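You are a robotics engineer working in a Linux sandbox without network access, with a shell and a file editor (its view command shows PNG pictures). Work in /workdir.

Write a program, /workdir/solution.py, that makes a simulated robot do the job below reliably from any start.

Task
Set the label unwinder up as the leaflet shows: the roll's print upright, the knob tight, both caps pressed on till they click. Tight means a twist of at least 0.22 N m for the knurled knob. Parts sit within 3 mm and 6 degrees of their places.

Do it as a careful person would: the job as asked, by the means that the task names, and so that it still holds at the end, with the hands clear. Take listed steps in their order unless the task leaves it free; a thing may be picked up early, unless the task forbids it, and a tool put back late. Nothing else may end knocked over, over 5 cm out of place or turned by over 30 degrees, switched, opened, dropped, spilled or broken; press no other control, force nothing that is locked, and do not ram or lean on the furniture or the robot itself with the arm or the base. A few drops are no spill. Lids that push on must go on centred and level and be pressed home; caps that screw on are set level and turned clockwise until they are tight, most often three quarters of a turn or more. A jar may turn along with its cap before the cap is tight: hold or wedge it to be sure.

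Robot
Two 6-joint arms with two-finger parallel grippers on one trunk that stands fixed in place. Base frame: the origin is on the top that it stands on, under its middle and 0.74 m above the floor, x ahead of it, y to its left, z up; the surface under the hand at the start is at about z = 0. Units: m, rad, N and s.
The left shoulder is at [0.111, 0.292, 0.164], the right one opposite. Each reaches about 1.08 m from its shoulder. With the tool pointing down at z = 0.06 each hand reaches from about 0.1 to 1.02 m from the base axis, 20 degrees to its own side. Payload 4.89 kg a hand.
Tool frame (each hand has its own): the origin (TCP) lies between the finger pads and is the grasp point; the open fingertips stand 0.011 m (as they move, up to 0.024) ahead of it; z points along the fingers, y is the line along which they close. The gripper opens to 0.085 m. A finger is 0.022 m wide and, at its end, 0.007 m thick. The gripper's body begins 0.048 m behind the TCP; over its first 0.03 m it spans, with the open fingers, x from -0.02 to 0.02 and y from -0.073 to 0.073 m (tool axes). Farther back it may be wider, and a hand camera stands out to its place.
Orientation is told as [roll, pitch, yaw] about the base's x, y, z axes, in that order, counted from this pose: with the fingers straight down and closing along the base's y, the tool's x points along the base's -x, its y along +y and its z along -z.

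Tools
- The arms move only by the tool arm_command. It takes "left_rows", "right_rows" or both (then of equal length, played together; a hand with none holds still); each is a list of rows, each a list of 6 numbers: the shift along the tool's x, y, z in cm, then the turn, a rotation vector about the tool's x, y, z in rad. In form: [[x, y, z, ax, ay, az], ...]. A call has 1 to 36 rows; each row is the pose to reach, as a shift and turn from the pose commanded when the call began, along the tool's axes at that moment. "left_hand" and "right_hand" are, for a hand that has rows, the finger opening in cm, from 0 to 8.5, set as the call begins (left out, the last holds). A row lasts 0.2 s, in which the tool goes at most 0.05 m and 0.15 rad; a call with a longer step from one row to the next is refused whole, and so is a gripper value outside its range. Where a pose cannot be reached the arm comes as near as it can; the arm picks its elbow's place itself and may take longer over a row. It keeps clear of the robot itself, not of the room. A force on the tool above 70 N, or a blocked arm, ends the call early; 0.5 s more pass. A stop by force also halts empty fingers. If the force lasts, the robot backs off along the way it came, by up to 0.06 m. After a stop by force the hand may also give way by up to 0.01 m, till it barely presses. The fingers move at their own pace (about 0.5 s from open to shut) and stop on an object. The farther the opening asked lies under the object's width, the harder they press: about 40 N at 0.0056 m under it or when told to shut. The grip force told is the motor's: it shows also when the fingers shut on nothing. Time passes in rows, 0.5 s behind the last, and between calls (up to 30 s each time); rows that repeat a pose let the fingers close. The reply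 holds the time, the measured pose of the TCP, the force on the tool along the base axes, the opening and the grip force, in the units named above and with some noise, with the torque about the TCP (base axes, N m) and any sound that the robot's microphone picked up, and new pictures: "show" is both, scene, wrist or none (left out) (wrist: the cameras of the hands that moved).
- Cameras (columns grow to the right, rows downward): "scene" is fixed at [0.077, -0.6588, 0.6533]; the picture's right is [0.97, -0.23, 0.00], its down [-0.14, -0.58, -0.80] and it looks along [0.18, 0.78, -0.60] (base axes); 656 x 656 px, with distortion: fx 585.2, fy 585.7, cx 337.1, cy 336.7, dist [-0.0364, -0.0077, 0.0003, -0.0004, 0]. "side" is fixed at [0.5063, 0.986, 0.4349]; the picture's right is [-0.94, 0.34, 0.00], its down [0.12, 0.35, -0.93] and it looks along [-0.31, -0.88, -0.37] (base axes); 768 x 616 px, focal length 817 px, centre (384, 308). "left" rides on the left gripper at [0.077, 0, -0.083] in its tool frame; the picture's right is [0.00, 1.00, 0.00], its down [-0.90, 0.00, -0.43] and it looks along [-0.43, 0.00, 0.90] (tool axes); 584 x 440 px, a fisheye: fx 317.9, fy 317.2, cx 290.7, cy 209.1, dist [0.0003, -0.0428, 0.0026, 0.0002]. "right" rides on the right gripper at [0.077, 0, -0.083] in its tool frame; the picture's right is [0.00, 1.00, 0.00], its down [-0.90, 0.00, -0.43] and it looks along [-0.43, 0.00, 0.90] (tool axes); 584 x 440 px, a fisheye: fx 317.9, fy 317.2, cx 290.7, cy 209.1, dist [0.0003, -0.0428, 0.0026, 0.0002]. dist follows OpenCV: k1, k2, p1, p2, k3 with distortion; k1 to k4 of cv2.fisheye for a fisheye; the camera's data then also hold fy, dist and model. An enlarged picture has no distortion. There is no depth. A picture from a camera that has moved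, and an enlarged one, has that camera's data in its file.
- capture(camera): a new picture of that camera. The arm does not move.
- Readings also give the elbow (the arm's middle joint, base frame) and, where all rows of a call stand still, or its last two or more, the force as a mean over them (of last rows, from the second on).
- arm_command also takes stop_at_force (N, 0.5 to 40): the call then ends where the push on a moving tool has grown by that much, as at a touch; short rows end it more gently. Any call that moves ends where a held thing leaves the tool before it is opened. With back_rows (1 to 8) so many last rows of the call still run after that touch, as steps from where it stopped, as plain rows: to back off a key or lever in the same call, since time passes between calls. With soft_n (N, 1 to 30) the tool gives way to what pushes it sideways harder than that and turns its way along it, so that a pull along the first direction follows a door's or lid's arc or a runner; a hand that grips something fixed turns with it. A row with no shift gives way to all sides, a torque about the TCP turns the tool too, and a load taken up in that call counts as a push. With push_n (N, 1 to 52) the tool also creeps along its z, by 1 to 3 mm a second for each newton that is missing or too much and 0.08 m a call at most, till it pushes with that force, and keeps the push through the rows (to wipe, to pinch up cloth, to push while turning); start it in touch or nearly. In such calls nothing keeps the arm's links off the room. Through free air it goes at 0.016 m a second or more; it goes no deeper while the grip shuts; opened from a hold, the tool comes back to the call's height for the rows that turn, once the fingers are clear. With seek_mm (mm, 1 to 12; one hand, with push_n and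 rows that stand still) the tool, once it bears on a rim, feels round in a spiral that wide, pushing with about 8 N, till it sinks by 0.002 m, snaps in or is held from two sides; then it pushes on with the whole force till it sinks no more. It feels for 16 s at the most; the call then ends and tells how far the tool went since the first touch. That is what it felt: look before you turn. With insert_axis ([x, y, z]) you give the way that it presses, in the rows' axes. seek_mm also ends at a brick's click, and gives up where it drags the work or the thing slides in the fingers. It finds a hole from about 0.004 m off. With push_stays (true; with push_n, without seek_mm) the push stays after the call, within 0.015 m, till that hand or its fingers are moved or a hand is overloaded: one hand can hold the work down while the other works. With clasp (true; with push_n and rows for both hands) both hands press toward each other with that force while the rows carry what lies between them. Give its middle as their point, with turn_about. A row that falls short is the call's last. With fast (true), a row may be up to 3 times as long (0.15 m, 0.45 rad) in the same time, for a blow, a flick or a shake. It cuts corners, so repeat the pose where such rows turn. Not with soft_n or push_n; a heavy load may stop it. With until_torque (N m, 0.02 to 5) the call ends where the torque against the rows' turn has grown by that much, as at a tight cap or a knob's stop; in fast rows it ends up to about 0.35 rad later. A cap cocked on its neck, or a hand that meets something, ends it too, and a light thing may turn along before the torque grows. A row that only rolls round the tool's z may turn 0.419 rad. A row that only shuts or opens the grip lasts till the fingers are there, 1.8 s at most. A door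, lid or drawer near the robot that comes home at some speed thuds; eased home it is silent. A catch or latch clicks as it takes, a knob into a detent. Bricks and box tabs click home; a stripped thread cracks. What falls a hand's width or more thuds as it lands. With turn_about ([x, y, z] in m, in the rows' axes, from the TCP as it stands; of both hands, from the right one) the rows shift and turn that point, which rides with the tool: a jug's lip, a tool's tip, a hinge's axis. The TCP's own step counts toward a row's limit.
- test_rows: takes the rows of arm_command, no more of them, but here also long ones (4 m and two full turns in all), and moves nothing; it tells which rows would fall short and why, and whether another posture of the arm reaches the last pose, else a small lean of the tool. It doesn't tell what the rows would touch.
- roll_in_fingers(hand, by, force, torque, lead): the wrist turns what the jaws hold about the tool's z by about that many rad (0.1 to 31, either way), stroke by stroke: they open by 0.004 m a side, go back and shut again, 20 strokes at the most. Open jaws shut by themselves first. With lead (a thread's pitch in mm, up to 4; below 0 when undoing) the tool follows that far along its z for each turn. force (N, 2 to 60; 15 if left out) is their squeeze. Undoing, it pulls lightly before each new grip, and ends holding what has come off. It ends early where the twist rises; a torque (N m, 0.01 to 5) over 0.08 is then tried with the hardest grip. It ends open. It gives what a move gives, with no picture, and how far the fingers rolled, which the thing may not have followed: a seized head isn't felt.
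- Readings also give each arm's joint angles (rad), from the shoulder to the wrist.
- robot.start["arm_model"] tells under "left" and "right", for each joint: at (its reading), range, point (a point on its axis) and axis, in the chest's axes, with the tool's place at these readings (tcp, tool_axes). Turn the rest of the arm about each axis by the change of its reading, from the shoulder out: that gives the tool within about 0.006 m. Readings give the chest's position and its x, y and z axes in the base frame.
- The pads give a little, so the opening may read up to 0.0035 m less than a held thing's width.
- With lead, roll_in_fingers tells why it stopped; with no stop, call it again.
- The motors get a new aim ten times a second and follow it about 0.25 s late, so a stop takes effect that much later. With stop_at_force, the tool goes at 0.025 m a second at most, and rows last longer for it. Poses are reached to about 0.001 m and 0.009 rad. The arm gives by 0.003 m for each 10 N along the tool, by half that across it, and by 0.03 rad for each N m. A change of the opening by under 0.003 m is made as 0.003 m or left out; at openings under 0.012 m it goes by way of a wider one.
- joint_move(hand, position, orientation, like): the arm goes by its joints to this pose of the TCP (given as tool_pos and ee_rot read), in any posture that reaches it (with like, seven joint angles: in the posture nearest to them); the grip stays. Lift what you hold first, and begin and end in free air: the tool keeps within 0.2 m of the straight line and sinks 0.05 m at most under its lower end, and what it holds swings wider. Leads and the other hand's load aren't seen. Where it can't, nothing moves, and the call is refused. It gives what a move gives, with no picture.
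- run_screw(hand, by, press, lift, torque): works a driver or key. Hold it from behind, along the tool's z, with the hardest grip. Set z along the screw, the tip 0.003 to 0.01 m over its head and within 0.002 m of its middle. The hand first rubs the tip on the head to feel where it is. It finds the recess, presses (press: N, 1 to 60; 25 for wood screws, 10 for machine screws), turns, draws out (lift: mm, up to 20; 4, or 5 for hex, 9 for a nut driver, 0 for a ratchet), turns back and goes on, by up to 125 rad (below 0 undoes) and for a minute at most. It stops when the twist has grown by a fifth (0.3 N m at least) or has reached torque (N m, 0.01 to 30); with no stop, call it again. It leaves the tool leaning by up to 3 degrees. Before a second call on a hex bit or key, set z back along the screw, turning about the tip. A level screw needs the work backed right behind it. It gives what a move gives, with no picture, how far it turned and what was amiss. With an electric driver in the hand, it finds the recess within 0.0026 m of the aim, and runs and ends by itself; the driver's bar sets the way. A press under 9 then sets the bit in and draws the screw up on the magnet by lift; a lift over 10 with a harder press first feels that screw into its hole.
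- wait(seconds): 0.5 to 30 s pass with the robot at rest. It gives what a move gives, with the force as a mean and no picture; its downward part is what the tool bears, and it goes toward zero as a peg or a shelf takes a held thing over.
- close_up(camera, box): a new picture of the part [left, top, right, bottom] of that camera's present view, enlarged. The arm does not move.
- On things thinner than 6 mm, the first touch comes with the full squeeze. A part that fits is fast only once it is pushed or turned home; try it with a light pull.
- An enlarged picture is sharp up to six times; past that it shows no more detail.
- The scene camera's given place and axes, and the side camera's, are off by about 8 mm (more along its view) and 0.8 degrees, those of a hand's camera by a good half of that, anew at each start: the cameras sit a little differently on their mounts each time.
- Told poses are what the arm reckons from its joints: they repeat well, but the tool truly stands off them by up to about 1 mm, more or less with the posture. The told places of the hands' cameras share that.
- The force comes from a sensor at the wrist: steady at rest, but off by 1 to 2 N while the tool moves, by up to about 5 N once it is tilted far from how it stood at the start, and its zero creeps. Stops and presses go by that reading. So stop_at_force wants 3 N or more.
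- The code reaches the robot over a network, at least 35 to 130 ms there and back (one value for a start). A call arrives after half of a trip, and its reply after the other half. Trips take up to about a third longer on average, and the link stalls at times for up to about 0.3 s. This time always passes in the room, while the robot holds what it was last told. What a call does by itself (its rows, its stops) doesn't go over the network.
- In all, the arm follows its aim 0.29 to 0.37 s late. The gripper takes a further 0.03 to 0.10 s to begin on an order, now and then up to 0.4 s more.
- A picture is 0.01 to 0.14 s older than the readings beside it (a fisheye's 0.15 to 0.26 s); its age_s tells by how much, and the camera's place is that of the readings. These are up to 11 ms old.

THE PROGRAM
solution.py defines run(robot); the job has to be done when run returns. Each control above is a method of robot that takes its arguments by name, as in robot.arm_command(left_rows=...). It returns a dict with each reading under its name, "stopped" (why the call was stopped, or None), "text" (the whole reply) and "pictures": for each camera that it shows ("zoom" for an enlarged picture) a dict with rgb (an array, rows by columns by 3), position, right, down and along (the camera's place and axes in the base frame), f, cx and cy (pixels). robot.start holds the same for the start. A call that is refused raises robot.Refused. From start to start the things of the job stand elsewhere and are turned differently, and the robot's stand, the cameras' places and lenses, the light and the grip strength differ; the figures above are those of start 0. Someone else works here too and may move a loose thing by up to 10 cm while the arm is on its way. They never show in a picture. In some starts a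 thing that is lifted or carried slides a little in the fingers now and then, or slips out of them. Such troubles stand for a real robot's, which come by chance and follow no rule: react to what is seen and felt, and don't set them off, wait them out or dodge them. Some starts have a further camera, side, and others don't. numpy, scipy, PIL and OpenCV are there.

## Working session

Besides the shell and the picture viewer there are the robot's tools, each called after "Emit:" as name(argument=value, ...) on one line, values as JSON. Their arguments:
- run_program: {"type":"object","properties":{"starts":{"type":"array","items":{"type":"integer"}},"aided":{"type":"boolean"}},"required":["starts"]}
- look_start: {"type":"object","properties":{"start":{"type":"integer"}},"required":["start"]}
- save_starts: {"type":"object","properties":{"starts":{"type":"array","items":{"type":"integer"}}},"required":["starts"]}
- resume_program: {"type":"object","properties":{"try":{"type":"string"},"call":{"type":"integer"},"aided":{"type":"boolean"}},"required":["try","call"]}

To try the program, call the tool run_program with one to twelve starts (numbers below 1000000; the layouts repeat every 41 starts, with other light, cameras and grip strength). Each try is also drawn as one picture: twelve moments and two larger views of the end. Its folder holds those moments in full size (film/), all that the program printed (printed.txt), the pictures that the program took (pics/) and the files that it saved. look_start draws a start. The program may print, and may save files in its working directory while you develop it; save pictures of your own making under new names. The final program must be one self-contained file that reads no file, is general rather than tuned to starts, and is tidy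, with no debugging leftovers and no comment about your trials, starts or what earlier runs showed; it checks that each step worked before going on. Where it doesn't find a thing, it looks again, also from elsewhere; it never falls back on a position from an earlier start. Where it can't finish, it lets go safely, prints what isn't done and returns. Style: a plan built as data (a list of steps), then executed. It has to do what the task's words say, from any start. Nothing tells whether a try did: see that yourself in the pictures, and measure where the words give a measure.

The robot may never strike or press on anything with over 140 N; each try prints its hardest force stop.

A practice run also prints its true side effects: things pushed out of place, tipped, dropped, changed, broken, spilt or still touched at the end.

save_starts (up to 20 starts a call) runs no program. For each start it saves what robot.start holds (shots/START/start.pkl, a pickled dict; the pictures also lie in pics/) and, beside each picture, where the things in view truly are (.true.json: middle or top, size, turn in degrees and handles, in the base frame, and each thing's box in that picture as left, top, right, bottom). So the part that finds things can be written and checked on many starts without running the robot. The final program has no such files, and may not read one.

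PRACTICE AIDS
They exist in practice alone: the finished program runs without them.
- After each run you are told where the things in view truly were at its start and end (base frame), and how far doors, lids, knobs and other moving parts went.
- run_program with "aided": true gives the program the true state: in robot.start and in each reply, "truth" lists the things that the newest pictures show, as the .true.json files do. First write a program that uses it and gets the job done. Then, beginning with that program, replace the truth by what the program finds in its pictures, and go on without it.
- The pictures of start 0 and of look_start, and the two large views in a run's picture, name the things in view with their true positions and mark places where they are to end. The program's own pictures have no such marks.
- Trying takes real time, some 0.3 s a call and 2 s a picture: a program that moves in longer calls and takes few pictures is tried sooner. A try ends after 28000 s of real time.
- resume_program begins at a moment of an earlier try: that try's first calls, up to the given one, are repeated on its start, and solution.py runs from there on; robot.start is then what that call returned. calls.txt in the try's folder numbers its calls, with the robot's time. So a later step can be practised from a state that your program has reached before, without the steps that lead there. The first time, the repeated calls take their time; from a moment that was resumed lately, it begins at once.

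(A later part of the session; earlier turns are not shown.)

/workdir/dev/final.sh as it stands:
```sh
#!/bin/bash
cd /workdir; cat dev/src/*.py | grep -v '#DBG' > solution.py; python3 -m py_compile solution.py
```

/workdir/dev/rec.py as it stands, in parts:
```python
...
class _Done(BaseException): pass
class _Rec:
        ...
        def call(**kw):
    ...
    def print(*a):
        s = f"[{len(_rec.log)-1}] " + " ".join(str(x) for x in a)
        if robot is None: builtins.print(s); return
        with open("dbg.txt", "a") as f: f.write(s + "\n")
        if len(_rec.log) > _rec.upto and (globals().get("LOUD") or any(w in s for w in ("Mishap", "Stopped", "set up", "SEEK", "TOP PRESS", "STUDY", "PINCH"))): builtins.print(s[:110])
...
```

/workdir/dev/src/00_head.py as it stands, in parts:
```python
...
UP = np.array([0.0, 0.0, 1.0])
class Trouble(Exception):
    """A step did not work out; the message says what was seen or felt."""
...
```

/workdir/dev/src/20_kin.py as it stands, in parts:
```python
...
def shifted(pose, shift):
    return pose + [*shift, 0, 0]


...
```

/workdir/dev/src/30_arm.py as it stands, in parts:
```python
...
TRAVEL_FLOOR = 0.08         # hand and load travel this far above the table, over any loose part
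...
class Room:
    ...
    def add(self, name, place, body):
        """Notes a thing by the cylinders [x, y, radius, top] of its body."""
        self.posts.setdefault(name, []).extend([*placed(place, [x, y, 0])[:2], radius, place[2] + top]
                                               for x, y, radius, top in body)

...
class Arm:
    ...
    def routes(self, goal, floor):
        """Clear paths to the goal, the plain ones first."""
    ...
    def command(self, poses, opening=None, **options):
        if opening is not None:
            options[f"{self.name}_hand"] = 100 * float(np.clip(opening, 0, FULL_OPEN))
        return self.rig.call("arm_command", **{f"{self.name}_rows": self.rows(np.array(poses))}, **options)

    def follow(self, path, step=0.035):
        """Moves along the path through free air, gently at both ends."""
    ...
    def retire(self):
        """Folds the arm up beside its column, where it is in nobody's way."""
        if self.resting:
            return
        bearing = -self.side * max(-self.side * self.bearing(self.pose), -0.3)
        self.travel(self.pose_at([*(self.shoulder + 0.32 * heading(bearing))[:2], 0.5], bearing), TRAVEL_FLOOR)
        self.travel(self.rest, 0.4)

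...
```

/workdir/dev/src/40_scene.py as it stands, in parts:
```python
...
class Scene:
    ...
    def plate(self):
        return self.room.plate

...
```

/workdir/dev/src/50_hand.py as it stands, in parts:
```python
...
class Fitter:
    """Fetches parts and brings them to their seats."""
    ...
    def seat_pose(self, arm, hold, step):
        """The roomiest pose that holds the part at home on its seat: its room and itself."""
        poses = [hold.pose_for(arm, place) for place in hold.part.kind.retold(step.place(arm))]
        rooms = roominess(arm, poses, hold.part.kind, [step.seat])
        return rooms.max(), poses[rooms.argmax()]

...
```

Emit:
run_program(starts=[624,625,626,627,628,629,630,631,632,633,634,664])

```text
start 624: the program ran to its end; ended at 705 s after 306 calls; force stops 0; side effects: none; picture: runs/046_start624/film.png
truly, at the start (base frame, m): hub flange middle [0.413, 0.434, 0.025], turned -21.0 degrees; basil label roll middle [0.208, 0.304, 0.023], turned -114.0 degrees; cover flange middle [0.384, 0.277, 0.009], turned -106.0 degrees; guide roller middle [0.209, 0.067, 0.025], turned -135.0 degrees; guide roller middle [0.31, -0.141, 0.025], turned -69.0 degrees; peel plate middle [0.469, -0.162, 0.036], turned -98.0 degrees; knurled knob middle [0.29, 0.41, 0.009], turned 102.0 degrees; retaining cap middle [0.364, -0.237, 0.008], turned 21.0 degrees; retaining cap middle [0.4, -0.13, 0.008], turned 160.0 degrees; leaflet middle [0.618, 0.078, 0.133], turned -88.0 degrees; plate stand middle [0.469, -0.162, 0.008], turned -98.0 degrees
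truly, at the end (base frame, m): hub flange middle [0.335, 0.12, 0.041], turned -86.0 degrees; basil label roll middle [0.335, 0.12, 0.042], turned -129.0 degrees; cover flange middle [0.335, 0.119, 0.075], turned -105.0 degrees; guide roller middle [0.375, 0.025, 0.041], turned 135.0 degrees; guide roller middle [0.3, -0.005, 0.041], turned -10.0 degrees; peel plate middle [0.335, -0.057, 0.04], turned 180.0 degrees; knurled knob middle [0.335, 0.12, 0.092], turned 62.0 degrees; retaining cap middle [0.375, 0.025, 0.075], turned 82.0 degrees; retaining cap middle [0.3, -0.005, 0.075], turned -110.0 degrees
[103]    STUDY hub flange 4 [0.4288 0.4874 0.0021] [-0.0011 -0.0061  4.4811] 0.57
[302] The label unwinder is set up.

start 625: the program ran to its end; ended at 654 s after 296 calls; force stops 0; side effects: none; picture: runs/046_start625/film.png
truly, at the start (base frame, m): hub flange middle [0.133, -0.09, 0.025], turned 102.0 degrees; basil label roll middle [0.163, 0.196, 0.023], turned -91.0 degrees; cover flange middle [0.363, 0.282, 0.009], turned -146.0 degrees; guide roller middle [0.407, -0.163, 0.025], turned -16.0 degrees; guide roller middle [0.103, -0.187, 0.025], turned 52.0 degrees; peel plate middle [0.333, -0.204, 0.036], turned -101.0 degrees; knurled knob middle [0.202, 0.395, 0.009], turned -155.0 degrees; retaining cap middle [0.195, -0.188, 0.008], turned -155.0 degrees; retaining cap middle [0.411, 0.056, 0.008], turned -100.0 degrees; leaflet middle [0.556, 0.051, 0.133], turned -90.0 degrees; plate stand middle [0.333, -0.204, 0.008], turned -101.0 degrees
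truly, at the end (base frame, m): hub flange middle [0.285, 0.07, 0.041], turned 72.0 degrees; basil label roll middle [0.286, 0.07, 0.042], turned -106.0 degrees; cover flange middle [0.285, 0.07, 0.075], turned -147.0 degrees; guide roller middle [0.325, -0.025, 0.041], turned -46.0 degrees; guide roller middle [0.25, -0.055, 0.041], turned 7.0 degrees; peel plate middle [0.285, -0.107, 0.04], turned 0.0 degrees; knurled knob middle [0.285, 0.07, 0.092], turned 104.0 degrees; retaining cap middle [0.325, -0.025, 0.075], turned -143.0 degrees; retaining cap middle [0.25, -0.055, 0.075], turned -179.0 degrees
[292] The label unwinder is set up.

start 626: the program ran to its end; ended at 678 s after 308 calls; force stops 0; side effects: none; picture: runs/046_start626/film.png
truly, at the start (base frame, m): hub flange middle [0.147, 0.258, 0.025], turned 147.0 degrees; basil label roll middle [0.337, 0.221, 0.023], turned -105.0 degrees; cover flange middle [0.403, 0.361, 0.009], turned 164.0 degrees; guide roller middle [0.043, -0.077, 0.025], turned 172.0 degrees; guide roller middle [0.129, -0.069, 0.025], turned 32.0 degrees; peel plate middle [0.376, -0.189, 0.036], turned -119.0 degrees; knurled knob middle [0.262, 0.361, 0.009], turned -130.0 degrees; retaining cap middle [0.412, -0.083, 0.008], turned -51.0 degrees; retaining cap middle [0.279, -0.18, 0.008], turned -140.0 degrees; leaflet middle [0.56, 0.067, 0.133], turned -88.0 degrees; plate stand middle [0.376, -0.189, 0.008], turned -119.0 degrees
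truly, at the end (base frame, m): hub flange middle [0.285, 0.07, 0.041], turned 141.0 degrees; basil label roll middle [0.285, 0.069, 0.042], turned -161.0 degrees; cover flange middle [0.285, 0.07, 0.075], turned 165.0 degrees; guide roller middle [0.325, -0.025, 0.041], turned 55.0 degrees; guide roller middle [0.25, -0.055, 0.041], turned 107.0 degrees; peel plate middle [0.285, -0.107, 0.04], turned -180.0 degrees; knurled knob middle [0.285, 0.07, 0.092], turned -173.0 degrees; retaining cap middle [0.325, -0.025, 0.075], turned -5.0 degrees; retaining cap middle [0.25, -0.055, 0.075], turned 177.0 degrees
[106] Mishap: the right arm was stopped on its way: stopped in row 6 (right hand): the held thing left the too
[136]    STUDY label roll 4 [0.3088 0.1585 0.0297] [ 0.0514 -0.235  -1.7826] 0.77
[304] The label unwinder is set up.

start 627: the program ran to its end; ended at 757 s after 344 calls; force stops 0; side effects: none; picture: runs/046_start627/film.png
truly, at the start (base frame, m): hub flange middle [0.243, 0.264, 0.025], turned -82.0 degrees; basil label roll middle [0.067, 0.17, 0.023], turned -30.0 degrees; cover flange middle [0.298, 0.414, 0.009], turned -166.0 degrees; guide roller middle [0.181, -0.062, 0.025], turned -1.0 degrees; guide roller middle [0.202, -0.257, 0.025], turned -169.0 degrees; peel plate middle [0.412, -0.263, 0.036], turned -78.0 degrees; knurled knob middle [0.096, 0.075, 0.009], turned -77.0 degrees; retaining cap middle [0.077, 0.001, 0.008], turned 104.0 degrees; retaining cap middle [0.231, -0.202, 0.008], turned 12.0 degrees; leaflet middle [0.528, 0.034, 0.133], turned -79.0 degrees; plate stand middle [0.412, -0.263, 0.008], turned -78.0 degrees
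truly, at the end (base frame, m): hub flange middle [0.285, 0.07, 0.041], turned -97.0 degrees; basil label roll middle [0.285, 0.07, 0.042], turned -60.0 degrees; cover flange middle [0.286, 0.07, 0.075], turned 179.0 degrees; guide roller middle [0.325, -0.026, 0.041], turned -47.0 degrees; guide roller middle [0.25, -0.055, 0.041], turned -123.0 degrees; peel plate middle [0.285, -0.107, 0.04], turned 0.0 degrees; knurled knob middle [0.285, 0.07, 0.092], turned 115.0 degrees; retaining cap middle [0.325, -0.025, 0.075], turned -82.0 degrees; retaining cap middle [0.25, -0.055, 0.075], turned 28.0 degrees
[258]    STUDY blue roller's cap 4 [0.0767 0.0006 0.0079] [-0.0073 -0.0036  3.1259] 0.78
[301]    STUDY blue roller's cap 4 [0.1498 0.0038 0.0083] [-0.0021 -0.0059  0.0164] 0.88
[340] The label unwinder is set up.

start 628: the program ran to its end; ended at 689 s after 296 calls; force stops 0; side effects: none; picture: runs/046_start628/film.png
truly, at the start (base frame, m): hub flange middle [0.323, 0.254, 0.025], turned -68.0 degrees; basil label roll middle [0.102, 0.261, 0.023], turned 100.0 degrees; cover flange middle [0.387, 0.416, 0.009], turned 101.0 degrees; guide roller middle [0.47, -0.145, 0.025], turned -169.0 degrees; guide roller middle [0.174, -0.04, 0.025], turned 171.0 degrees; peel plate middle [0.284, -0.242, 0.036], turned -76.0 degrees; knurled knob middle [0.279, 0.354, 0.009], turned 172.0 degrees; retaining cap middle [0.137, 0.141, 0.008], turned 99.0 degrees; retaining cap middle [0.409, -0.043, 0.008], turned -77.0 degrees; leaflet middle [0.545, 0.117, 0.133], turned -87.0 degrees
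truly, at the end (base frame, m): hub flange middle [0.285, 0.071, 0.041], turned -77.0 degrees; basil label roll middle [0.285, 0.07, 0.042], turned 85.0 degrees; cover flange middle [0.285, 0.071, 0.075], turned 101.0 degrees; guide roller middle [0.325, -0.025, 0.041], turned 70.0 degrees; guide roller middle [0.25, -0.055, 0.041], turned 65.0 degrees; peel plate middle [0.285, -0.107, 0.04], turned 180.0 degrees; knurled knob middle [0.285, 0.07, 0.092], turned 126.0 degrees; retaining cap middle [0.325, -0.025, 0.075], turned 115.0 degrees; retaining cap middle [0.25, -0.055, 0.075], turned -47.0 degrees
[105]    STUDY hub flange 4 [0.3762 0.2308 0.0013] [ 0.0008 -0.0014  0.065 ] 0.75
[292] The label unwinder is set up.

start 629: the program ran to its end; ended at 677 s after 305 calls; force stops 0; side effects: none; picture: runs/046_start629/film.png
truly, at the start (base frame, m): hub flange middle [0.144, 0.031, 0.025], turned -67.0 degrees; basil label roll middle [0.111, 0.186, 0.023], turned 13.0 degrees; cover flange middle [0.352, 0.309, 0.009], turned 64.0 degrees; guide roller middle [0.186, -0.168, 0.025], turned -33.0 degrees; guide roller middle [0.336, -0.149, 0.025], turned -117.0 degrees; peel plate middle [0.446, -0.21, 0.036], turned -81.0 degrees; knurled knob middle [0.203, 0.152, 0.009], turned -104.0 degrees; retaining cap middle [0.4, -0.117, 0.008], turned 55.0 degrees; retaining cap middle [0.339, -0.22, 0.008], turned 176.0 degrees; plate stand middle [0.446, -0.21, 0.008], turned -81.0 degrees; leaflet middle [0.559, 0.104, 0.133], turned -91.0 degrees; thick roller middle [0.31, -0.342, 0.03], turned -90.0 degrees; thumb nut middle [0.435, -0.415, 0.009], turned -90.0 degrees; thinnest roller middle [0.31, -0.4, 0.03], turned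 -90.0 degrees; thumb nut middle [0.435, -0.495, 0.009], turned -90.0 degrees; thickest roller middle [0.31, -0.458, 0.03], turned -90.0 degrees
truly, at the end (base frame, m): hub flange middle [0.335, 0.12, 0.041], turned 117.0 degrees; basil label roll middle [0.335, 0.12, 0.042], turned -1.0 degrees; cover flange middle [0.335, 0.12, 0.075], turned 64.0 degrees; guide roller middle [0.375, 0.025, 0.041], turned -122.0 degrees; guide roller middle [0.299, -0.005, 0.041], turned -72.0 degrees; peel plate middle [0.335, -0.057, 0.04], turned 180.0 degrees; knurled knob middle [0.335, 0.12, 0.092], turned 88.0 degrees; retaining cap middle [0.375, 0.025, 0.075], turned 34.0 degrees; retaining cap middle [0.3, -0.005, 0.075], turned -153.0 degrees
[255] Mishap: the right arm was stopped on its way: stopped in row 7 (right hand): the held thing left the too
[281]    STUDY peel plate 4 [ 0.3345 -0.2251  0.0023] [-0.0079  1.5749  5.41  ] 0.93
[301] The label unwinder is set up.

start 630: the program ran to its end; ended at 668 s after 319 calls; force stops 0; side effects: none; picture: runs/046_start630/film.png
truly, at the start (base frame, m): hub flange middle [0.362, 0.55, 0.025], turned 34.0 degrees; basil label roll middle [0.24, 0.597, 0.023], turned -22.0 degrees; cover flange middle [0.173, 0.73, 0.009], turned -154.0 degrees; guide roller middle [0.286, 0.024, 0.025], turned -79.0 degrees; guide roller middle [0.128, 0.231, 0.025], turned -11.0 degrees; peel plate middle [0.348, 0.102, 0.036], turned -102.0 degrees; knurled knob middle [0.278, 0.743, 0.009], turned 159.0 degrees; retaining cap middle [0.14, 0.314, 0.008], turned -2.0 degrees; retaining cap middle [0.407, 0.226, 0.008], turned -150.0 degrees; plate stand middle [0.348, 0.102, 0.008], turned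 -102.0 degrees; thick roller middle [0.26, -0.092, 0.03], turned -90.0 degrees; thinnest roller middle [0.26, -0.15, 0.03], turned -90.0 degrees; thumb nut middle [0.385, -0.165, 0.009], turned -90.0 degrees; leaflet middle [0.576, 0.344, 0.133], turned -89.0 degrees
truly, at the end (base frame, m): hub flange middle [0.286, 0.37, 0.041], turned -26.0 degrees; basil label roll middle [0.285, 0.369, 0.042], turned -97.0 degrees; cover flange middle [0.285, 0.37, 0.075], turned 86.0 degrees; guide roller middle [0.325, 0.275, 0.041], turned -35.0 degrees; guide roller middle [0.25, 0.244, 0.041], turned 18.0 degrees; peel plate middle [0.285, 0.193, 0.04], turned 180.0 degrees; knurled knob middle [0.285, 0.37, 0.092], turned 21.0 degrees; retaining cap middle [0.325, 0.275, 0.075], turned -3.0 degrees; retaining cap middle [0.25, 0.245, 0.075], turned -120.0 degrees
[311]    SEEK 2.8 stopped in row 3 (right hand): it sank and bears again, or is held from two sides; the comma
[315] The label unwinder is set up.

start 631: the program ran to its end; ended at 612 s after 273 calls; force stops 0; side effects: none; picture: runs/046_start631/film.png
truly, at the start (base frame, m): hub flange middle [0.168, 0.034, 0.025], turned -160.0 degrees; basil label roll middle [0.127, 0.224, 0.023], turned 53.0 degrees; cover flange middle [0.315, 0.282, 0.009], turned -21.0 degrees; guide roller middle [0.216, -0.193, 0.025], turned 105.0 degrees; guide roller middle [0.461, -0.23, 0.025], turned -57.0 degrees; peel plate middle [0.456, -0.068, 0.036], turned -107.0 degrees; knurled knob middle [0.486, 0.323, 0.009], turned -121.0 degrees; retaining cap middle [0.422, 0.07, 0.008], turned -108.0 degrees; retaining cap middle [0.258, -0.241, 0.008], turned -86.0 degrees; leaflet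 middle [0.632, 0.159, 0.133], turned -90.0 degrees; plate stand middle [0.456, -0.068, 0.008], turned -107.0 degrees; thumb nut middle [0.435, -0.415, 0.009], turned -90.0 degrees; thick roller middle [0.31, -0.342, 0.03], turned -90.0 degrees; thumb nut middle [0.435, -0.495, 0.009], turned -90.0 degrees
truly, at the end (base frame, m): hub flange middle [0.335, 0.12, 0.041], turned -176.0 degrees; basil label roll middle [0.335, 0.121, 0.042], turned 37.0 degrees; cover flange middle [0.335, 0.12, 0.075], turned -20.0 degrees; guide roller middle [0.375, 0.025, 0.041], turned -120.0 degrees; guide roller middle [0.3, -0.005, 0.041], turned 33.0 degrees; peel plate middle [0.335, -0.057, 0.04], turned 0.0 degrees; knurled knob middle [0.335, 0.12, 0.092], turned -96.0 degrees; retaining cap middle [0.375, 0.025, 0.075], turned -137.0 degrees; retaining cap middle [0.3, -0.005, 0.075], turned -71.0 degrees
[269] The label unwinder is set up.

start 632: the program ran to its end; ended at 566 s after 269 calls; force stops 0; side effects: none; picture: runs/046_start632/film.png
truly, at the start (base frame, m): hub flange middle [0.16, 0.088, 0.025], turned -113.0 degrees; basil label roll middle [0.227, 0.28, 0.023], turned 126.0 degrees; cover flange middle [0.459, 0.28, 0.009], turned -92.0 degrees; guide roller middle [0.181, -0.052, 0.025], turned 105.0 degrees; guide roller middle [0.333, -0.177, 0.025], turned -57.0 degrees; peel plate middle [0.397, -0.135, 0.036], turned -79.0 degrees; knurled knob middle [0.312, 0.394, 0.009], turned -40.0 degrees; retaining cap middle [0.331, -0.126, 0.008], turned -20.0 degrees; retaining cap middle [0.245, -0.135, 0.008], turned -19.0 degrees; leaflet middle [0.575, -0.049, 0.133], turned -79.0 degrees; plate stand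 middle [0.397, -0.135, 0.008], turned -79.0 degrees; thick roller middle [0.31, -0.342, 0.03], turned -90.0 degrees
truly, at the end (base frame, m): hub flange middle [0.335, 0.121, 0.041], turned -127.0 degrees; basil label roll middle [0.336, 0.122, 0.042], turned 111.0 degrees; cover flange middle [0.335, 0.121, 0.075], turned -92.0 degrees; guide roller middle [0.375, 0.025, 0.041], turned 15.0 degrees; guide roller middle [0.3, -0.005, 0.041], turned -41.0 degrees; peel plate middle [0.335, -0.057, 0.04], turned -180.0 degrees; knurled knob middle [0.335, 0.12, 0.092], turned -83.0 degrees; retaining cap middle [0.3, -0.005, 0.075], turned -3.0 degrees; retaining cap middle [0.375, 0.025, 0.075], turned 28.0 degrees
[198]    SEEK -0.3 stopped in row 3 (right hand): it sank and bears again, or is held from two sides; the comm
[261]    SEEK -0.1 stopped in row 3 (right hand): it sank and bears again, or is held from two sides; the comm
[265] The label unwinder is set up.

start 633: the program ran to its end; ended at 584 s after 264 calls; force stops 0; side effects: none; picture: runs/046_start633/film.png
truly, at the start (base frame, m): hub flange middle [0.14, 0.09, 0.025], turned -120.0 degrees; basil label roll middle [0.313, 0.432, 0.023], turned -165.0 degrees; cover flange middle [0.398, 0.267, 0.009], turned -103.0 degrees; guide roller middle [0.296, -0.141, 0.025], turned -87.0 degrees; guide roller middle [0.386, -0.005, 0.025], turned -137.0 degrees; peel plate middle [0.309, -0.233, 0.036], turned -106.0 degrees; knurled knob middle [0.12, 0.285, 0.009], turned 111.0 degrees; retaining cap middle [0.405, 0.151, 0.008], turned -156.0 degrees; retaining cap middle [0.397, -0.113, 0.008], turned -57.0 degrees; leaflet middle [0.576, 0.073, 0.133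], turned -91.0 degrees; plate stand middle [0.309, -0.233, 0.008], turned -106.0 degrees
truly, at the end (base frame, m): hub flange middle [0.286, 0.12, 0.041], turned -150.0 degrees; basil label roll middle [0.287, 0.12, 0.042], turned -180.0 degrees; cover flange middle [0.285, 0.121, 0.075], turned -103.0 degrees; guide roller middle [0.324, 0.025, 0.041], turned -73.0 degrees; guide roller middle [0.25, -0.004, 0.041], turned -46.0 degrees; peel plate middle [0.285, -0.057, 0.04], turned 180.0 degrees; knurled knob middle [0.285, 0.12, 0.092], turned 69.0 degrees; retaining cap middle [0.25, -0.005, 0.075], turned -96.0 degrees; retaining cap middle [0.325, 0.025, 0.075], turned 19.0 degrees
[260] The label unwinder is set up.

start 634: the program ran to its end; ended at 659 s after 307 calls; force stops 0; side effects: none; picture: runs/046_start634/film.png
truly, at the start (base frame, m): hub flange middle [0.197, 0.238, 0.025], turned 104.0 degrees; basil label roll middle [0.281, 0.407, 0.023], turned -80.0 degrees; cover flange middle [0.372, 0.267, 0.009], turned -170.0 degrees; guide roller middle [0.095, -0.109, 0.025], turned -149.0 degrees; guide roller middle [0.255, -0.18, 0.025], turned -171.0 degrees; peel plate middle [0.409, -0.22, 0.036], turned -90.0 degrees; knurled knob middle [0.05, 0.204, 0.009], turned -105.0 degrees; retaining cap middle [0.137, -0.026, 0.008], turned -116.0 degrees; retaining cap middle [0.407, -0.025, 0.008], turned 62.0 degrees; leaflet middle [0.55, 0.1, 0.133], turned -89.0 degrees; plate stand middle [0.409, -0.22, 0.008], turned -90.0 degrees
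truly, at the end (base frame, m): hub flange middle [0.286, 0.07, 0.041], turned 89.0 degrees; basil label roll middle [0.287, 0.07, 0.042], turned -90.0 degrees; cover flange middle [0.285, 0.07, 0.075], turned -170.0 degrees; guide roller middle [0.325, -0.025, 0.041], turned 112.0 degrees; guide roller middle [0.251, -0.055, 0.041], turned -172.0 degrees; peel plate middle [0.285, -0.107, 0.04], turned 180.0 degrees; knurled knob middle [0.285, 0.07, 0.092], turned -155.0 degrees; retaining cap middle [0.325, -0.025, 0.075], turned -71.0 degrees; retaining cap middle [0.25, -0.055, 0.075], turned -22.0 degrees
[214] Mishap: the right arm was stopped on its way: stopped in row 6 (right hand): the held thing left the too
[244]    STUDY white roller's cap 4 [ 0.3329 -0.0781  0.0182] [ 0.     -0.0007  1.3125] 0.94
[303] The label unwinder is set up.

start 664: the program ran to its end; ended at 723 s after 324 calls; force stops 0; side effects: none; picture: runs/046_start664/film.png
truly, at the start (base frame, m): hub flange middle [0.184, 0.615, 0.025], turned -120.0 degrees; basil label roll middle [0.126, 0.755, 0.023], turned 0.0 degrees; cover flange middle [0.195, 0.426, 0.009], turned 170.0 degrees; guide roller middle [0.115, 0.281, 0.025], turned 150.0 degrees; guide roller middle [0.22, 0.227, 0.025], turned 82.0 degrees; peel plate middle [0.312, 0.183, 0.036], turned -76.0 degrees; knurled knob middle [0.414, 0.794, 0.009], turned 167.0 degrees; retaining cap middle [0.447, 0.429, 0.008], turned 73.0 degrees; retaining cap middle [0.444, 0.301, 0.008], turned 166.0 degrees; thick roller middle [0.31, 0.058, 0.03], turned -90.0 degrees; thinnest roller middle [0.31, 0.0, 0.03], turned -90.0 degrees; thickest roller middle [0.31, -0.058, 0.03], turned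 -90.0 degrees; thumb nut middle [0.435, -0.015, 0.009], turned -90.0 degrees; roller rack middle [0.31, -0.03, 0.017], turned -90.0 degrees; plate stand middle [0.312, 0.183, 0.008], turned -76.0 degrees; thin roller middle [0.31, -0.116, 0.03], turned -90.0 degrees
truly, at the end (base frame, m): hub flange middle [0.335, 0.52, 0.041], turned -136.0 degrees; cover flange middle [0.335, 0.52, 0.075], turned 95.0 degrees; guide roller middle [0.376, 0.425, 0.041], turned -135.0 degrees; guide roller middle [0.3, 0.394, 0.041], turned -173.0 degrees; peel plate middle [0.335, 0.343, 0.04], turned 0.0 degrees; knurled knob middle [0.335, 0.52, 0.092], turned 117.0 degrees; retaining cap middle [0.3, 0.395, 0.075], turned 59.0 degrees; retaining cap middle [0.375, 0.425, 0.075], turned 151.0 degrees
[320] The label unwinder is set up.
```

```bash
cd /workdir/dev; cp -r src src_v8; cat > way_tail.py <<'EOF'

# ---- dev only: stage drops on the way to the seat
DROP = {"hub flange", "label roll", "cover flange"}
_present, _carry, _dropped = Fitter.present, carry_out, set()
def _drop_present(self, arm, step):
    name = step.part.name
    if name in DROP and name not in _dropped:
        _dropped.add(name)
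        rng = np.random.default_rng(int(abs(self.scene.plate[1]) * 1e7) + len(_dropped))
        _, home = self.seat_pose(arm, arm.hold, step)
        goal = shifted(home, (max(step.mouth + 0.02, TRAVEL_FLOOR + 0.005) - step.home) * UP)
        arm.other.retire()
        path = next(arm.routes(goal, TRAVEL_FLOOR), None)
        if path is not None:
            path = np.array([np.interp(np.linspace(0, 1, 40), np.linspace(0, 1, len(path)), c) for c in path.T]).T
            cut = rng.integers(12, 36)
            arm.follow(path[:cut])
            arm.command(path[cut + 3::4], step.part.kind.width + 0.012)
            arm.rig.call("wait", seconds=1.5)
            raise Trouble(f"staged drop of {name} at {cut}")
    _present(self, arm, step)
Fitter.present = _drop_present
def carry_out(fitter, step):
    if step.part.name == "knob":
        print("three are set up")
        for arm in fitter.rig.arms: arm.retire()
        raise _Done()
    _carry(fitter, step)
EOF
cat src/90_run.py way_tail.py > exp_way.py; ./build.sh dev/exp_way.py
```

```text
(no output)
```

Emit:
run_program(starts=[5,6,7,9,10,11,12,13])

```text
start 5: the program ran to its end; ended at 570 s after 273 calls; force stops 0; side effects: none; picture: runs/047_start5/film.png
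truly, at the start (base frame, m): hub flange middle [0.085, 0.164, 0.025], turned 69.0 degrees; basil label roll middle [0.469, 0.421, 0.023], turned -81.0 degrees; cover flange middle [0.275, 0.233, 0.009], turned -173.0 degrees; guide roller middle [0.328, -0.202, 0.025], turned 152.0 degrees; guide roller middle [0.204, -0.235, 0.025], turned 76.0 degrees; peel plate middle [0.409, -0.187, 0.036], turned -72.0 degrees; knurled knob middle [0.431, -0.031, 0.009], turned 136.0 degrees; retaining cap middle [0.286, -0.27, 0.008], turned -81.0 degrees; retaining cap middle [0.148, -0.025, 0.008], turned -130.0 degrees; plate stand middle [0.409, -0.187, 0.008], turned -72.0 degrees; leaflet middle [0.58, 0.123, 0.133], turned -89.0 degrees; thumb nut middle [0.385, -0.465, 0.009], turned -90.0 degrees; thick roller middle [0.26, -0.392, 0.03], turned -90.0 degrees
truly, at the end (base frame, m): hub flange middle [0.285, 0.07, 0.041], turned 115.0 degrees; basil label roll middle [0.285, 0.07, 0.042], turned -143.0 degrees; cover flange middle [0.285, 0.069, 0.075], turned -133.0 degrees; guide roller middle [0.328, -0.202, 0.025], turned 152.0 degrees; guide roller middle [0.204, -0.235, 0.025], turned 76.0 degrees; peel plate middle [0.409, -0.187, 0.036], turned -72.0 degrees; knurled knob middle [0.431, -0.031, 0.009], turned 136.0 degrees; retaining cap middle [0.286, -0.27, 0.008], turned -81.0 degrees; retaining cap middle [0.148, -0.025, 0.008], turned -130.0 degrees
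[87] Mishap: staged drop of hub flange at 29.
[117]    STUDY hub flange 4 [0.216  0.0814 0.0128] [0.0017 0.2277 3.2005] 0.81
[156] Mishap: staged drop of label roll at 34.
[186]    STUDY label roll 4 [0.3817 0.1158 0.0282] [-0.1676 -0.1086 -2.1249] 0.7
[220] Mishap: staged drop of cover flange at 20.
[250]    STUDY cover flange 4 [0.2886 0.1567 0.0128] [ 0.0377 -0.2273  4.7166] 0.65
[269] three are set up

start 6: the program ran to its end; ended at 537 s after 268 calls; force stops 0; side effects: none; picture: runs/047_start6/film.png
truly, at the start (base frame, m): hub flange middle [0.141, -0.074, 0.025], turned -52.0 degrees; basil label roll middle [0.112, 0.151, 0.023], turned -137.0 degrees; cover flange middle [0.282, 0.227, 0.009], turned -68.0 degrees; guide roller middle [0.395, 0.082, 0.025], turned 151.0 degrees; guide roller middle [0.18, 0.049, 0.025], turned -21.0 degrees; peel plate middle [0.288, -0.193, 0.036], turned -106.0 degrees; knurled knob middle [0.388, 0.227, 0.009], turned -121.0 degrees; retaining cap middle [0.187, -0.196, 0.008], turned -56.0 degrees; retaining cap middle [0.423, -0.062, 0.008], turned 11.0 degrees; leaflet middle [0.565, 0.084, 0.133], turned -86.0 degrees; plate stand middle [0.288, -0.193, 0.008], turned -106.0 degrees
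truly, at the end (base frame, m): hub flange middle [0.285, 0.069, 0.041], turned -21.0 degrees; basil label roll middle [0.285, 0.069, 0.042], turned 146.0 degrees; cover flange middle [0.286, 0.07, 0.075], turned -111.0 degrees; guide roller middle [0.395, 0.082, 0.025], turned 151.0 degrees; guide roller middle [0.179, 0.047, 0.025], turned -20.0 degrees; peel plate middle [0.288, -0.193, 0.036], turned -106.0 degrees; knurled knob middle [0.388, 0.227, 0.009], turned -121.0 degrees; retaining cap middle [0.187, -0.196, 0.008], turned -56.0 degrees; retaining cap middle [0.423, -0.062, 0.008], turned 11.0 degrees
[87] Mishap: staged drop of hub flange at 15.
[117]    STUDY hub flange 4 [ 0.1887 -0.0157  0.0081] [-0.0587  0.1193  2.6847] 0.72
[151] Mishap: staged drop of label roll at 20.
[181]    STUDY label roll 4 [0.1867 0.0882 0.0231] [-0.0019  0.0029  0.8027] 0.84
[215] Mishap: staged drop of cover flange at 30.
[245]    STUDY cover flange 4 [0.2995 0.1319 0.0346] [-0.2849  0.6876  0.9639] 0.67
[264] three are set up

start 7: the program ran to its end; ended at 639 s after 314 calls; force stops 0; side effects: none; picture: runs/047_start7/film.png
truly, at the start (base frame, m): hub flange middle [0.142, 0.149, 0.025], turned 124.0 degrees; basil label roll middle [0.465, 0.335, 0.023], turned 92.0 degrees; cover flange middle [0.454, 0.138, 0.009], turned -170.0 degrees; guide roller middle [0.136, 0.039, 0.025], turned 34.0 degrees; guide roller middle [0.081, -0.215, 0.025], turned -108.0 degrees; peel plate middle [0.291, -0.216, 0.036], turned -128.0 degrees; knurled knob middle [0.294, 0.351, 0.009], turned -127.0 degrees; retaining cap middle [0.213, 0.006, 0.008], turned -127.0 degrees; retaining cap middle [0.485, 0.025, 0.008], turned 73.0 degrees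; leaflet middle [0.624, 0.085, 0.133], turned -90.0 degrees; plate stand middle [0.291, -0.216, 0.008], turned -128.0 degrees
truly, at the end (base frame, m): hub flange middle [0.335, 0.12, 0.041], turned 179.0 degrees; basil label roll middle [0.336, 0.12, 0.042], turned 26.0 degrees; cover flange middle [0.335, 0.12, 0.075], turned -106.0 degrees; guide roller middle [0.136, 0.039, 0.025], turned 34.0 degrees; guide roller middle [0.081, -0.215, 0.025], turned -108.0 degrees; peel plate middle [0.291, -0.216, 0.036], turned -128.0 degrees; knurled knob middle [0.294, 0.351, 0.009], turned -127.0 degrees; retaining cap middle [0.213, 0.006, 0.008], turned -127.0 degrees; retaining cap middle [0.485, 0.025, 0.008], turned 73.0 degrees
[86] Mishap: staged drop of hub flange at 32.
[116]    STUDY hub flange 4 [0.3246 0.1378 0.0571] [0.0893 1.2887 2.8295] 0.72
[159]    STUDY hub flange 4 [0.1762 0.137  0.0019] [-0.0018 -0.0012  0.0422] 0.67
[193] Mishap: staged drop of label roll at 31.
[223]    STUDY label roll 4 [0.3557 0.2014 0.0304] [-0.3048  0.0085  0.0248] 0.83
[257] Mishap: arm_command was refused: row 1 steps farther than a row can; nothing moved.
[291]    STUDY cover flange 4 [0.4192 0.2635 0.0015] [ 0.0057 -0.0047  3.6965] 0.63
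[310] three are set up

start 9: the program ran to its end; ended at 543 s after 269 calls; force stops 0; side effects: none; picture: runs/047_start9/film.png
truly, at the start (base frame, m): hub flange middle [0.413, 0.434, 0.025], turned -21.0 degrees; basil label roll middle [0.208, 0.304, 0.023], turned -114.0 degrees; cover flange middle [0.384, 0.277, 0.009], turned -106.0 degrees; guide roller middle [0.209, 0.067, 0.025], turned -135.0 degrees; guide roller middle [0.31, -0.141, 0.025], turned -69.0 degrees; peel plate middle [0.469, -0.162, 0.036], turned -98.0 degrees; knurled knob middle [0.29, 0.41, 0.009], turned 102.0 degrees; retaining cap middle [0.364, -0.237, 0.008], turned 21.0 degrees; retaining cap middle [0.399, -0.13, 0.008], turned 160.0 degrees; leaflet middle [0.618, 0.078, 0.133], turned -88.0 degrees; plate stand middle [0.469, -0.162, 0.008], turned -98.0 degrees
truly, at the end (base frame, m): hub flange middle [0.335, 0.119, 0.041], turned -31.0 degrees; basil label roll middle [0.335, 0.119, 0.042], turned 172.0 degrees; cover flange middle [0.335, 0.12, 0.075], turned -137.0 degrees; guide roller middle [0.209, 0.067, 0.025], turned -135.0 degrees; guide roller middle [0.31, -0.141, 0.025], turned -69.0 degrees; peel plate middle [0.469, -0.162, 0.036], turned -98.0 degrees; knurled knob middle [0.29, 0.41, 0.009], turned 102.0 degrees; retaining cap middle [0.364, -0.237, 0.008], turned 21.0 degrees; retaining cap middle [0.399, -0.13, 0.008], turned 160.0 degrees
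[86] Mishap: staged drop of hub flange at 27.
[116]    STUDY hub flange 4 [0.3633 0.2201 0.0156] [-0.0744 -0.0508  1.8846] 0.75
[150] Mishap: staged drop of label roll at 32.
[180]    STUDY label roll 4 [0.3098 0.1738 0.0384] [-0.2273 -0.0512  0.1871] 0.84
[215] Mishap: staged drop of cover flange at 22.
[245]    STUDY cover flange 4 [0.3569 0.1947 0.0133] [-0.2101  0.121   0.3581] 0.69
[265] three are set up

start 10: the program ran to its end; ended at 697 s after 338 calls; force stops 0; side effects: none; picture: runs/047_start10/film.png
truly, at the start (base frame, m): hub flange middle [0.133, -0.09, 0.025], turned 102.0 degrees; basil label roll middle [0.163, 0.196, 0.023], turned -91.0 degrees; cover flange middle [0.363, 0.282, 0.009], turned -146.0 degrees; guide roller middle [0.407, -0.163, 0.025], turned -16.0 degrees; guide roller middle [0.103, -0.187, 0.025], turned 52.0 degrees; peel plate middle [0.333, -0.204, 0.036], turned -101.0 degrees; knurled knob middle [0.202, 0.395, 0.009], turned -155.0 degrees; retaining cap middle [0.195, -0.188, 0.008], turned -155.0 degrees; retaining cap middle [0.411, 0.056, 0.008], turned -100.0 degrees; leaflet middle [0.556, 0.051, 0.133], turned -90.0 degrees; plate stand middle [0.333, -0.204, 0.008], turned -101.0 degrees
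truly, at the end (base frame, m): hub flange middle [0.285, 0.07, 0.041], turned 106.0 degrees; basil label roll middle [0.285, 0.07, 0.042], turned -72.0 degrees; cover flange middle [0.285, 0.071, 0.075], turned -149.0 degrees; guide roller middle [0.407, -0.163, 0.025], turned -16.0 degrees; guide roller middle [0.103, -0.187, 0.025], turned 52.0 degrees; peel plate middle [0.333, -0.204, 0.036], turned -101.0 degrees; knurled knob middle [0.202, 0.395, 0.009], turned -155.0 degrees; retaining cap middle [0.195, -0.188, 0.008], turned -155.0 degrees; retaining cap middle [0.411, 0.056, 0.008], turned -100.0 degrees
[87] Mishap: staged drop of hub flange at 18.
[117]    STUDY hub flange 4 [ 0.157  -0.0124  0.0016] [-0.0016  0.0004  0.0541] 0.63
[151] Mishap: staged drop of label roll at 31.
[181]    STUDY label roll 4 [0.174  0.171  0.0294] [0.0018 1.5673 5.1486] 0.75
[225]    STUDY label roll 4 [0.15   0.1255 0.0234] [-0.001  -0.0009  0.0077] 0.71
[257] Mishap: the right arm was stopped on its way: stopped in row 5 (right hand): the held thing left the too
[283]    STUDY cover flange 4 [0.3477 0.2432 0.0018] [0.0064 0.0056 2.9129] 0.56
[315]    STUDY cover flange 4 [0.2876 0.2816 0.002 ] [ 0.01   -0.0003  3.4356] 0.59
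[334] three are set up

start 11: the program ran to its end; ended at 535 s after 269 calls; force stops 0; side effects: none; picture: runs/047_start11/film.png
truly, at the start (base frame, m): hub flange middle [0.146, 0.258, 0.025], turned 147.0 degrees; basil label roll middle [0.337, 0.221, 0.023], turned -105.0 degrees; cover flange middle [0.403, 0.361, 0.009], turned 164.0 degrees; guide roller middle [0.043, -0.077, 0.025], turned 172.0 degrees; guide roller middle [0.129, -0.069, 0.025], turned 32.0 degrees; peel plate middle [0.376, -0.189, 0.036], turned -119.0 degrees; knurled knob middle [0.262, 0.361, 0.009], turned -130.0 degrees; retaining cap middle [0.412, -0.082, 0.008], turned -51.0 degrees; retaining cap middle [0.279, -0.179, 0.008], turned -140.0 degrees; leaflet middle [0.56, 0.067, 0.133], turned -88.0 degrees; plate stand middle [0.376, -0.189, 0.008], turned -119.0 degrees
truly, at the end (base frame, m): hub flange middle [0.285, 0.071, 0.041], turned -3.0 degrees; basil label roll middle [0.285, 0.071, 0.042], turned 32.0 degrees; cover flange middle [0.285, 0.071, 0.075], turned 170.0 degrees; guide roller middle [0.043, -0.077, 0.025], turned 172.0 degrees; guide roller middle [0.129, -0.069, 0.025], turned 32.0 degrees; peel plate middle [0.376, -0.189, 0.036], turned -119.0 degrees; knurled knob middle [0.262, 0.361, 0.009], turned -130.0 degrees; retaining cap middle [0.412, -0.082, 0.008], turned -51.0 degrees; retaining cap middle [0.279, -0.179, 0.008], turned -140.0 degrees
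[87] Mishap: staged drop of hub flange at 26.
[117]    STUDY hub flange 4 [0.2551 0.1747 0.0076] [-0.1232  0.0053  0.0539] 0.76
[152] Mishap: staged drop of label roll at 19.
[182]    STUDY label roll 4 [0.3128 0.1784 0.0233] [-0.0002 -0.0027 -0.24  ] 0.76
[216] Mishap: staged drop of cover flange at 13.
[246]    STUDY cover flange 4 [0.3664 0.2717 0.0018] [ 0.0033 -0.0041  3.952 ] 0.55
[265] three are set up

start 12: the program ran to its end; ended at 822 s after 386 calls; force stops 0; side effects: none; picture: runs/047_start12/film.png
truly, at the start (base frame, m): hub flange middle [0.243, 0.264, 0.025], turned -82.0 degrees; basil label roll middle [0.067, 0.17, 0.023], turned -30.0 degrees; cover flange middle [0.298, 0.414, 0.009], turned -166.0 degrees; guide roller middle [0.181, -0.062, 0.025], turned -1.0 degrees; guide roller middle [0.202, -0.257, 0.025], turned -169.0 degrees; peel plate middle [0.412, -0.263, 0.036], turned -78.0 degrees; knurled knob middle [0.096, 0.075, 0.009], turned -77.0 degrees; retaining cap middle [0.077, 0.001, 0.008], turned 104.0 degrees; retaining cap middle [0.231, -0.202, 0.008], turned 12.0 degrees; leaflet middle [0.528, 0.034, 0.133], turned -79.0 degrees; plate stand middle [0.412, -0.263, 0.008], turned -78.0 degrees
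truly, at the end (base frame, m): hub flange middle [0.285, 0.07, 0.041], turned -146.0 degrees; basil label roll middle [0.285, 0.07, 0.042], turned -119.0 degrees; cover flange middle [0.285, 0.07, 0.075], turned 141.0 degrees; guide roller middle [0.181, -0.062, 0.025], turned -1.0 degrees; guide roller middle [0.202, -0.257, 0.025], turned -169.0 degrees; peel plate middle [0.412, -0.263, 0.036], turned -78.0 degrees; knurled knob middle [0.096, 0.075, 0.009], turned -77.0 degrees; retaining cap middle [0.077, 0.001, 0.008], turned 104.0 degrees; retaining cap middle [0.231, -0.202, 0.008], turned 12.0 degrees
[87] Mishap: staged drop of hub flange at 29.
[117]    STUDY hub flange 4 [0.2859 0.1591 0.0091] [0.0795 0.1279 2.1294] 0.72
[152] Mishap: staged drop of label roll at 25.
[182]    STUDY label roll 4 [0.1426 0.0379 0.0289] [ 0.0078 -1.5732 -0.2866] 0.71
[225]    STUDY label roll 4 [0.1501 0.0065 0.0281] [0.0064 1.567  5.2265] 0.79
[269]    STUDY label roll 4 [0.1507 0.0084 0.0228] [ 0.0066 -0.0016 -1.2845] 0.86
[298]    STUDY label roll 4 [0.1616 0.1079 0.0229] [ 0.0008 -0.0016 -1.8084] 0.91
[332] Mishap: staged drop of cover flange at 32.
[362]    STUDY cover flange 4 [0.2918 0.1491 0.0133] [0.0439 0.239  1.5976] 0.73
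[382] three are set up

start 13: the program ran to its end; ended at 555 s after 270 calls; force stops 0; side effects: none; picture: runs/047_start13/film.png
truly, at the start (base frame, m): hub flange middle [0.323, 0.254, 0.025], turned -68.0 degrees; basil label roll middle [0.102, 0.261, 0.023], turned 100.0 degrees; cover flange middle [0.387, 0.416, 0.009], turned 101.0 degrees; guide roller middle [0.47, -0.145, 0.025], turned -169.0 degrees; guide roller middle [0.174, -0.04, 0.025], turned 171.0 degrees; peel plate middle [0.284, -0.242, 0.036], turned -76.0 degrees; knurled knob middle [0.279, 0.354, 0.009], turned 172.0 degrees; retaining cap middle [0.137, 0.141, 0.008], turned 99.0 degrees; retaining cap middle [0.409, -0.043, 0.008], turned -77.0 degrees; leaflet middle [0.545, 0.117, 0.133], turned -87.0 degrees
truly, at the end (base frame, m): hub flange middle [0.284, 0.07, 0.041], turned -116.0 degrees; cover flange middle [0.285, 0.071, 0.075], turned 95.0 degrees; guide roller middle [0.47, -0.145, 0.025], turned -169.0 degrees; guide roller middle [0.174, -0.04, 0.025], turned 171.0 degrees; peel plate middle [0.284, -0.242, 0.036], turned -76.0 degrees; knurled knob middle [0.279, 0.354, 0.009], turned 172.0 degrees; retaining cap middle [0.409, -0.043, 0.008], turned -77.0 degrees
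[87] Mishap: staged drop of hub flange at 26.
[117]    STUDY hub flange 4 [0.2958 0.1402 0.0128] [0.1486 0.1679 2.3518] 0.72
[152] Mishap: staged drop of label roll at 24.
[182]    STUDY label roll 4 [0.2237 0.1703 0.0279] [ 0.0846 -0.1629 -2.0375] 0.87
[217] Mishap: staged drop of cover flange at 21.
[247]    STUDY cover flange 4 [0.3373 0.2348 0.0017] [-0.0051  0.0048  1.3362] 0.66
[266] three are set up
```

```bash
cd /workdir/dev && ./final.sh && python3 lint.py; awk 'length>120 {print FILENAME": "FNR}' ../solution.py; wc ../solution.py; ls src
```

```text
 1892 11463 94406 ../solution.py
00_head.py
10_view.py
12_fit.py
14_things.py
16_find.py
20_kin.py
30_arm.py
40_scene.py
50_hand.py
60_steps.py
90_run.py
```

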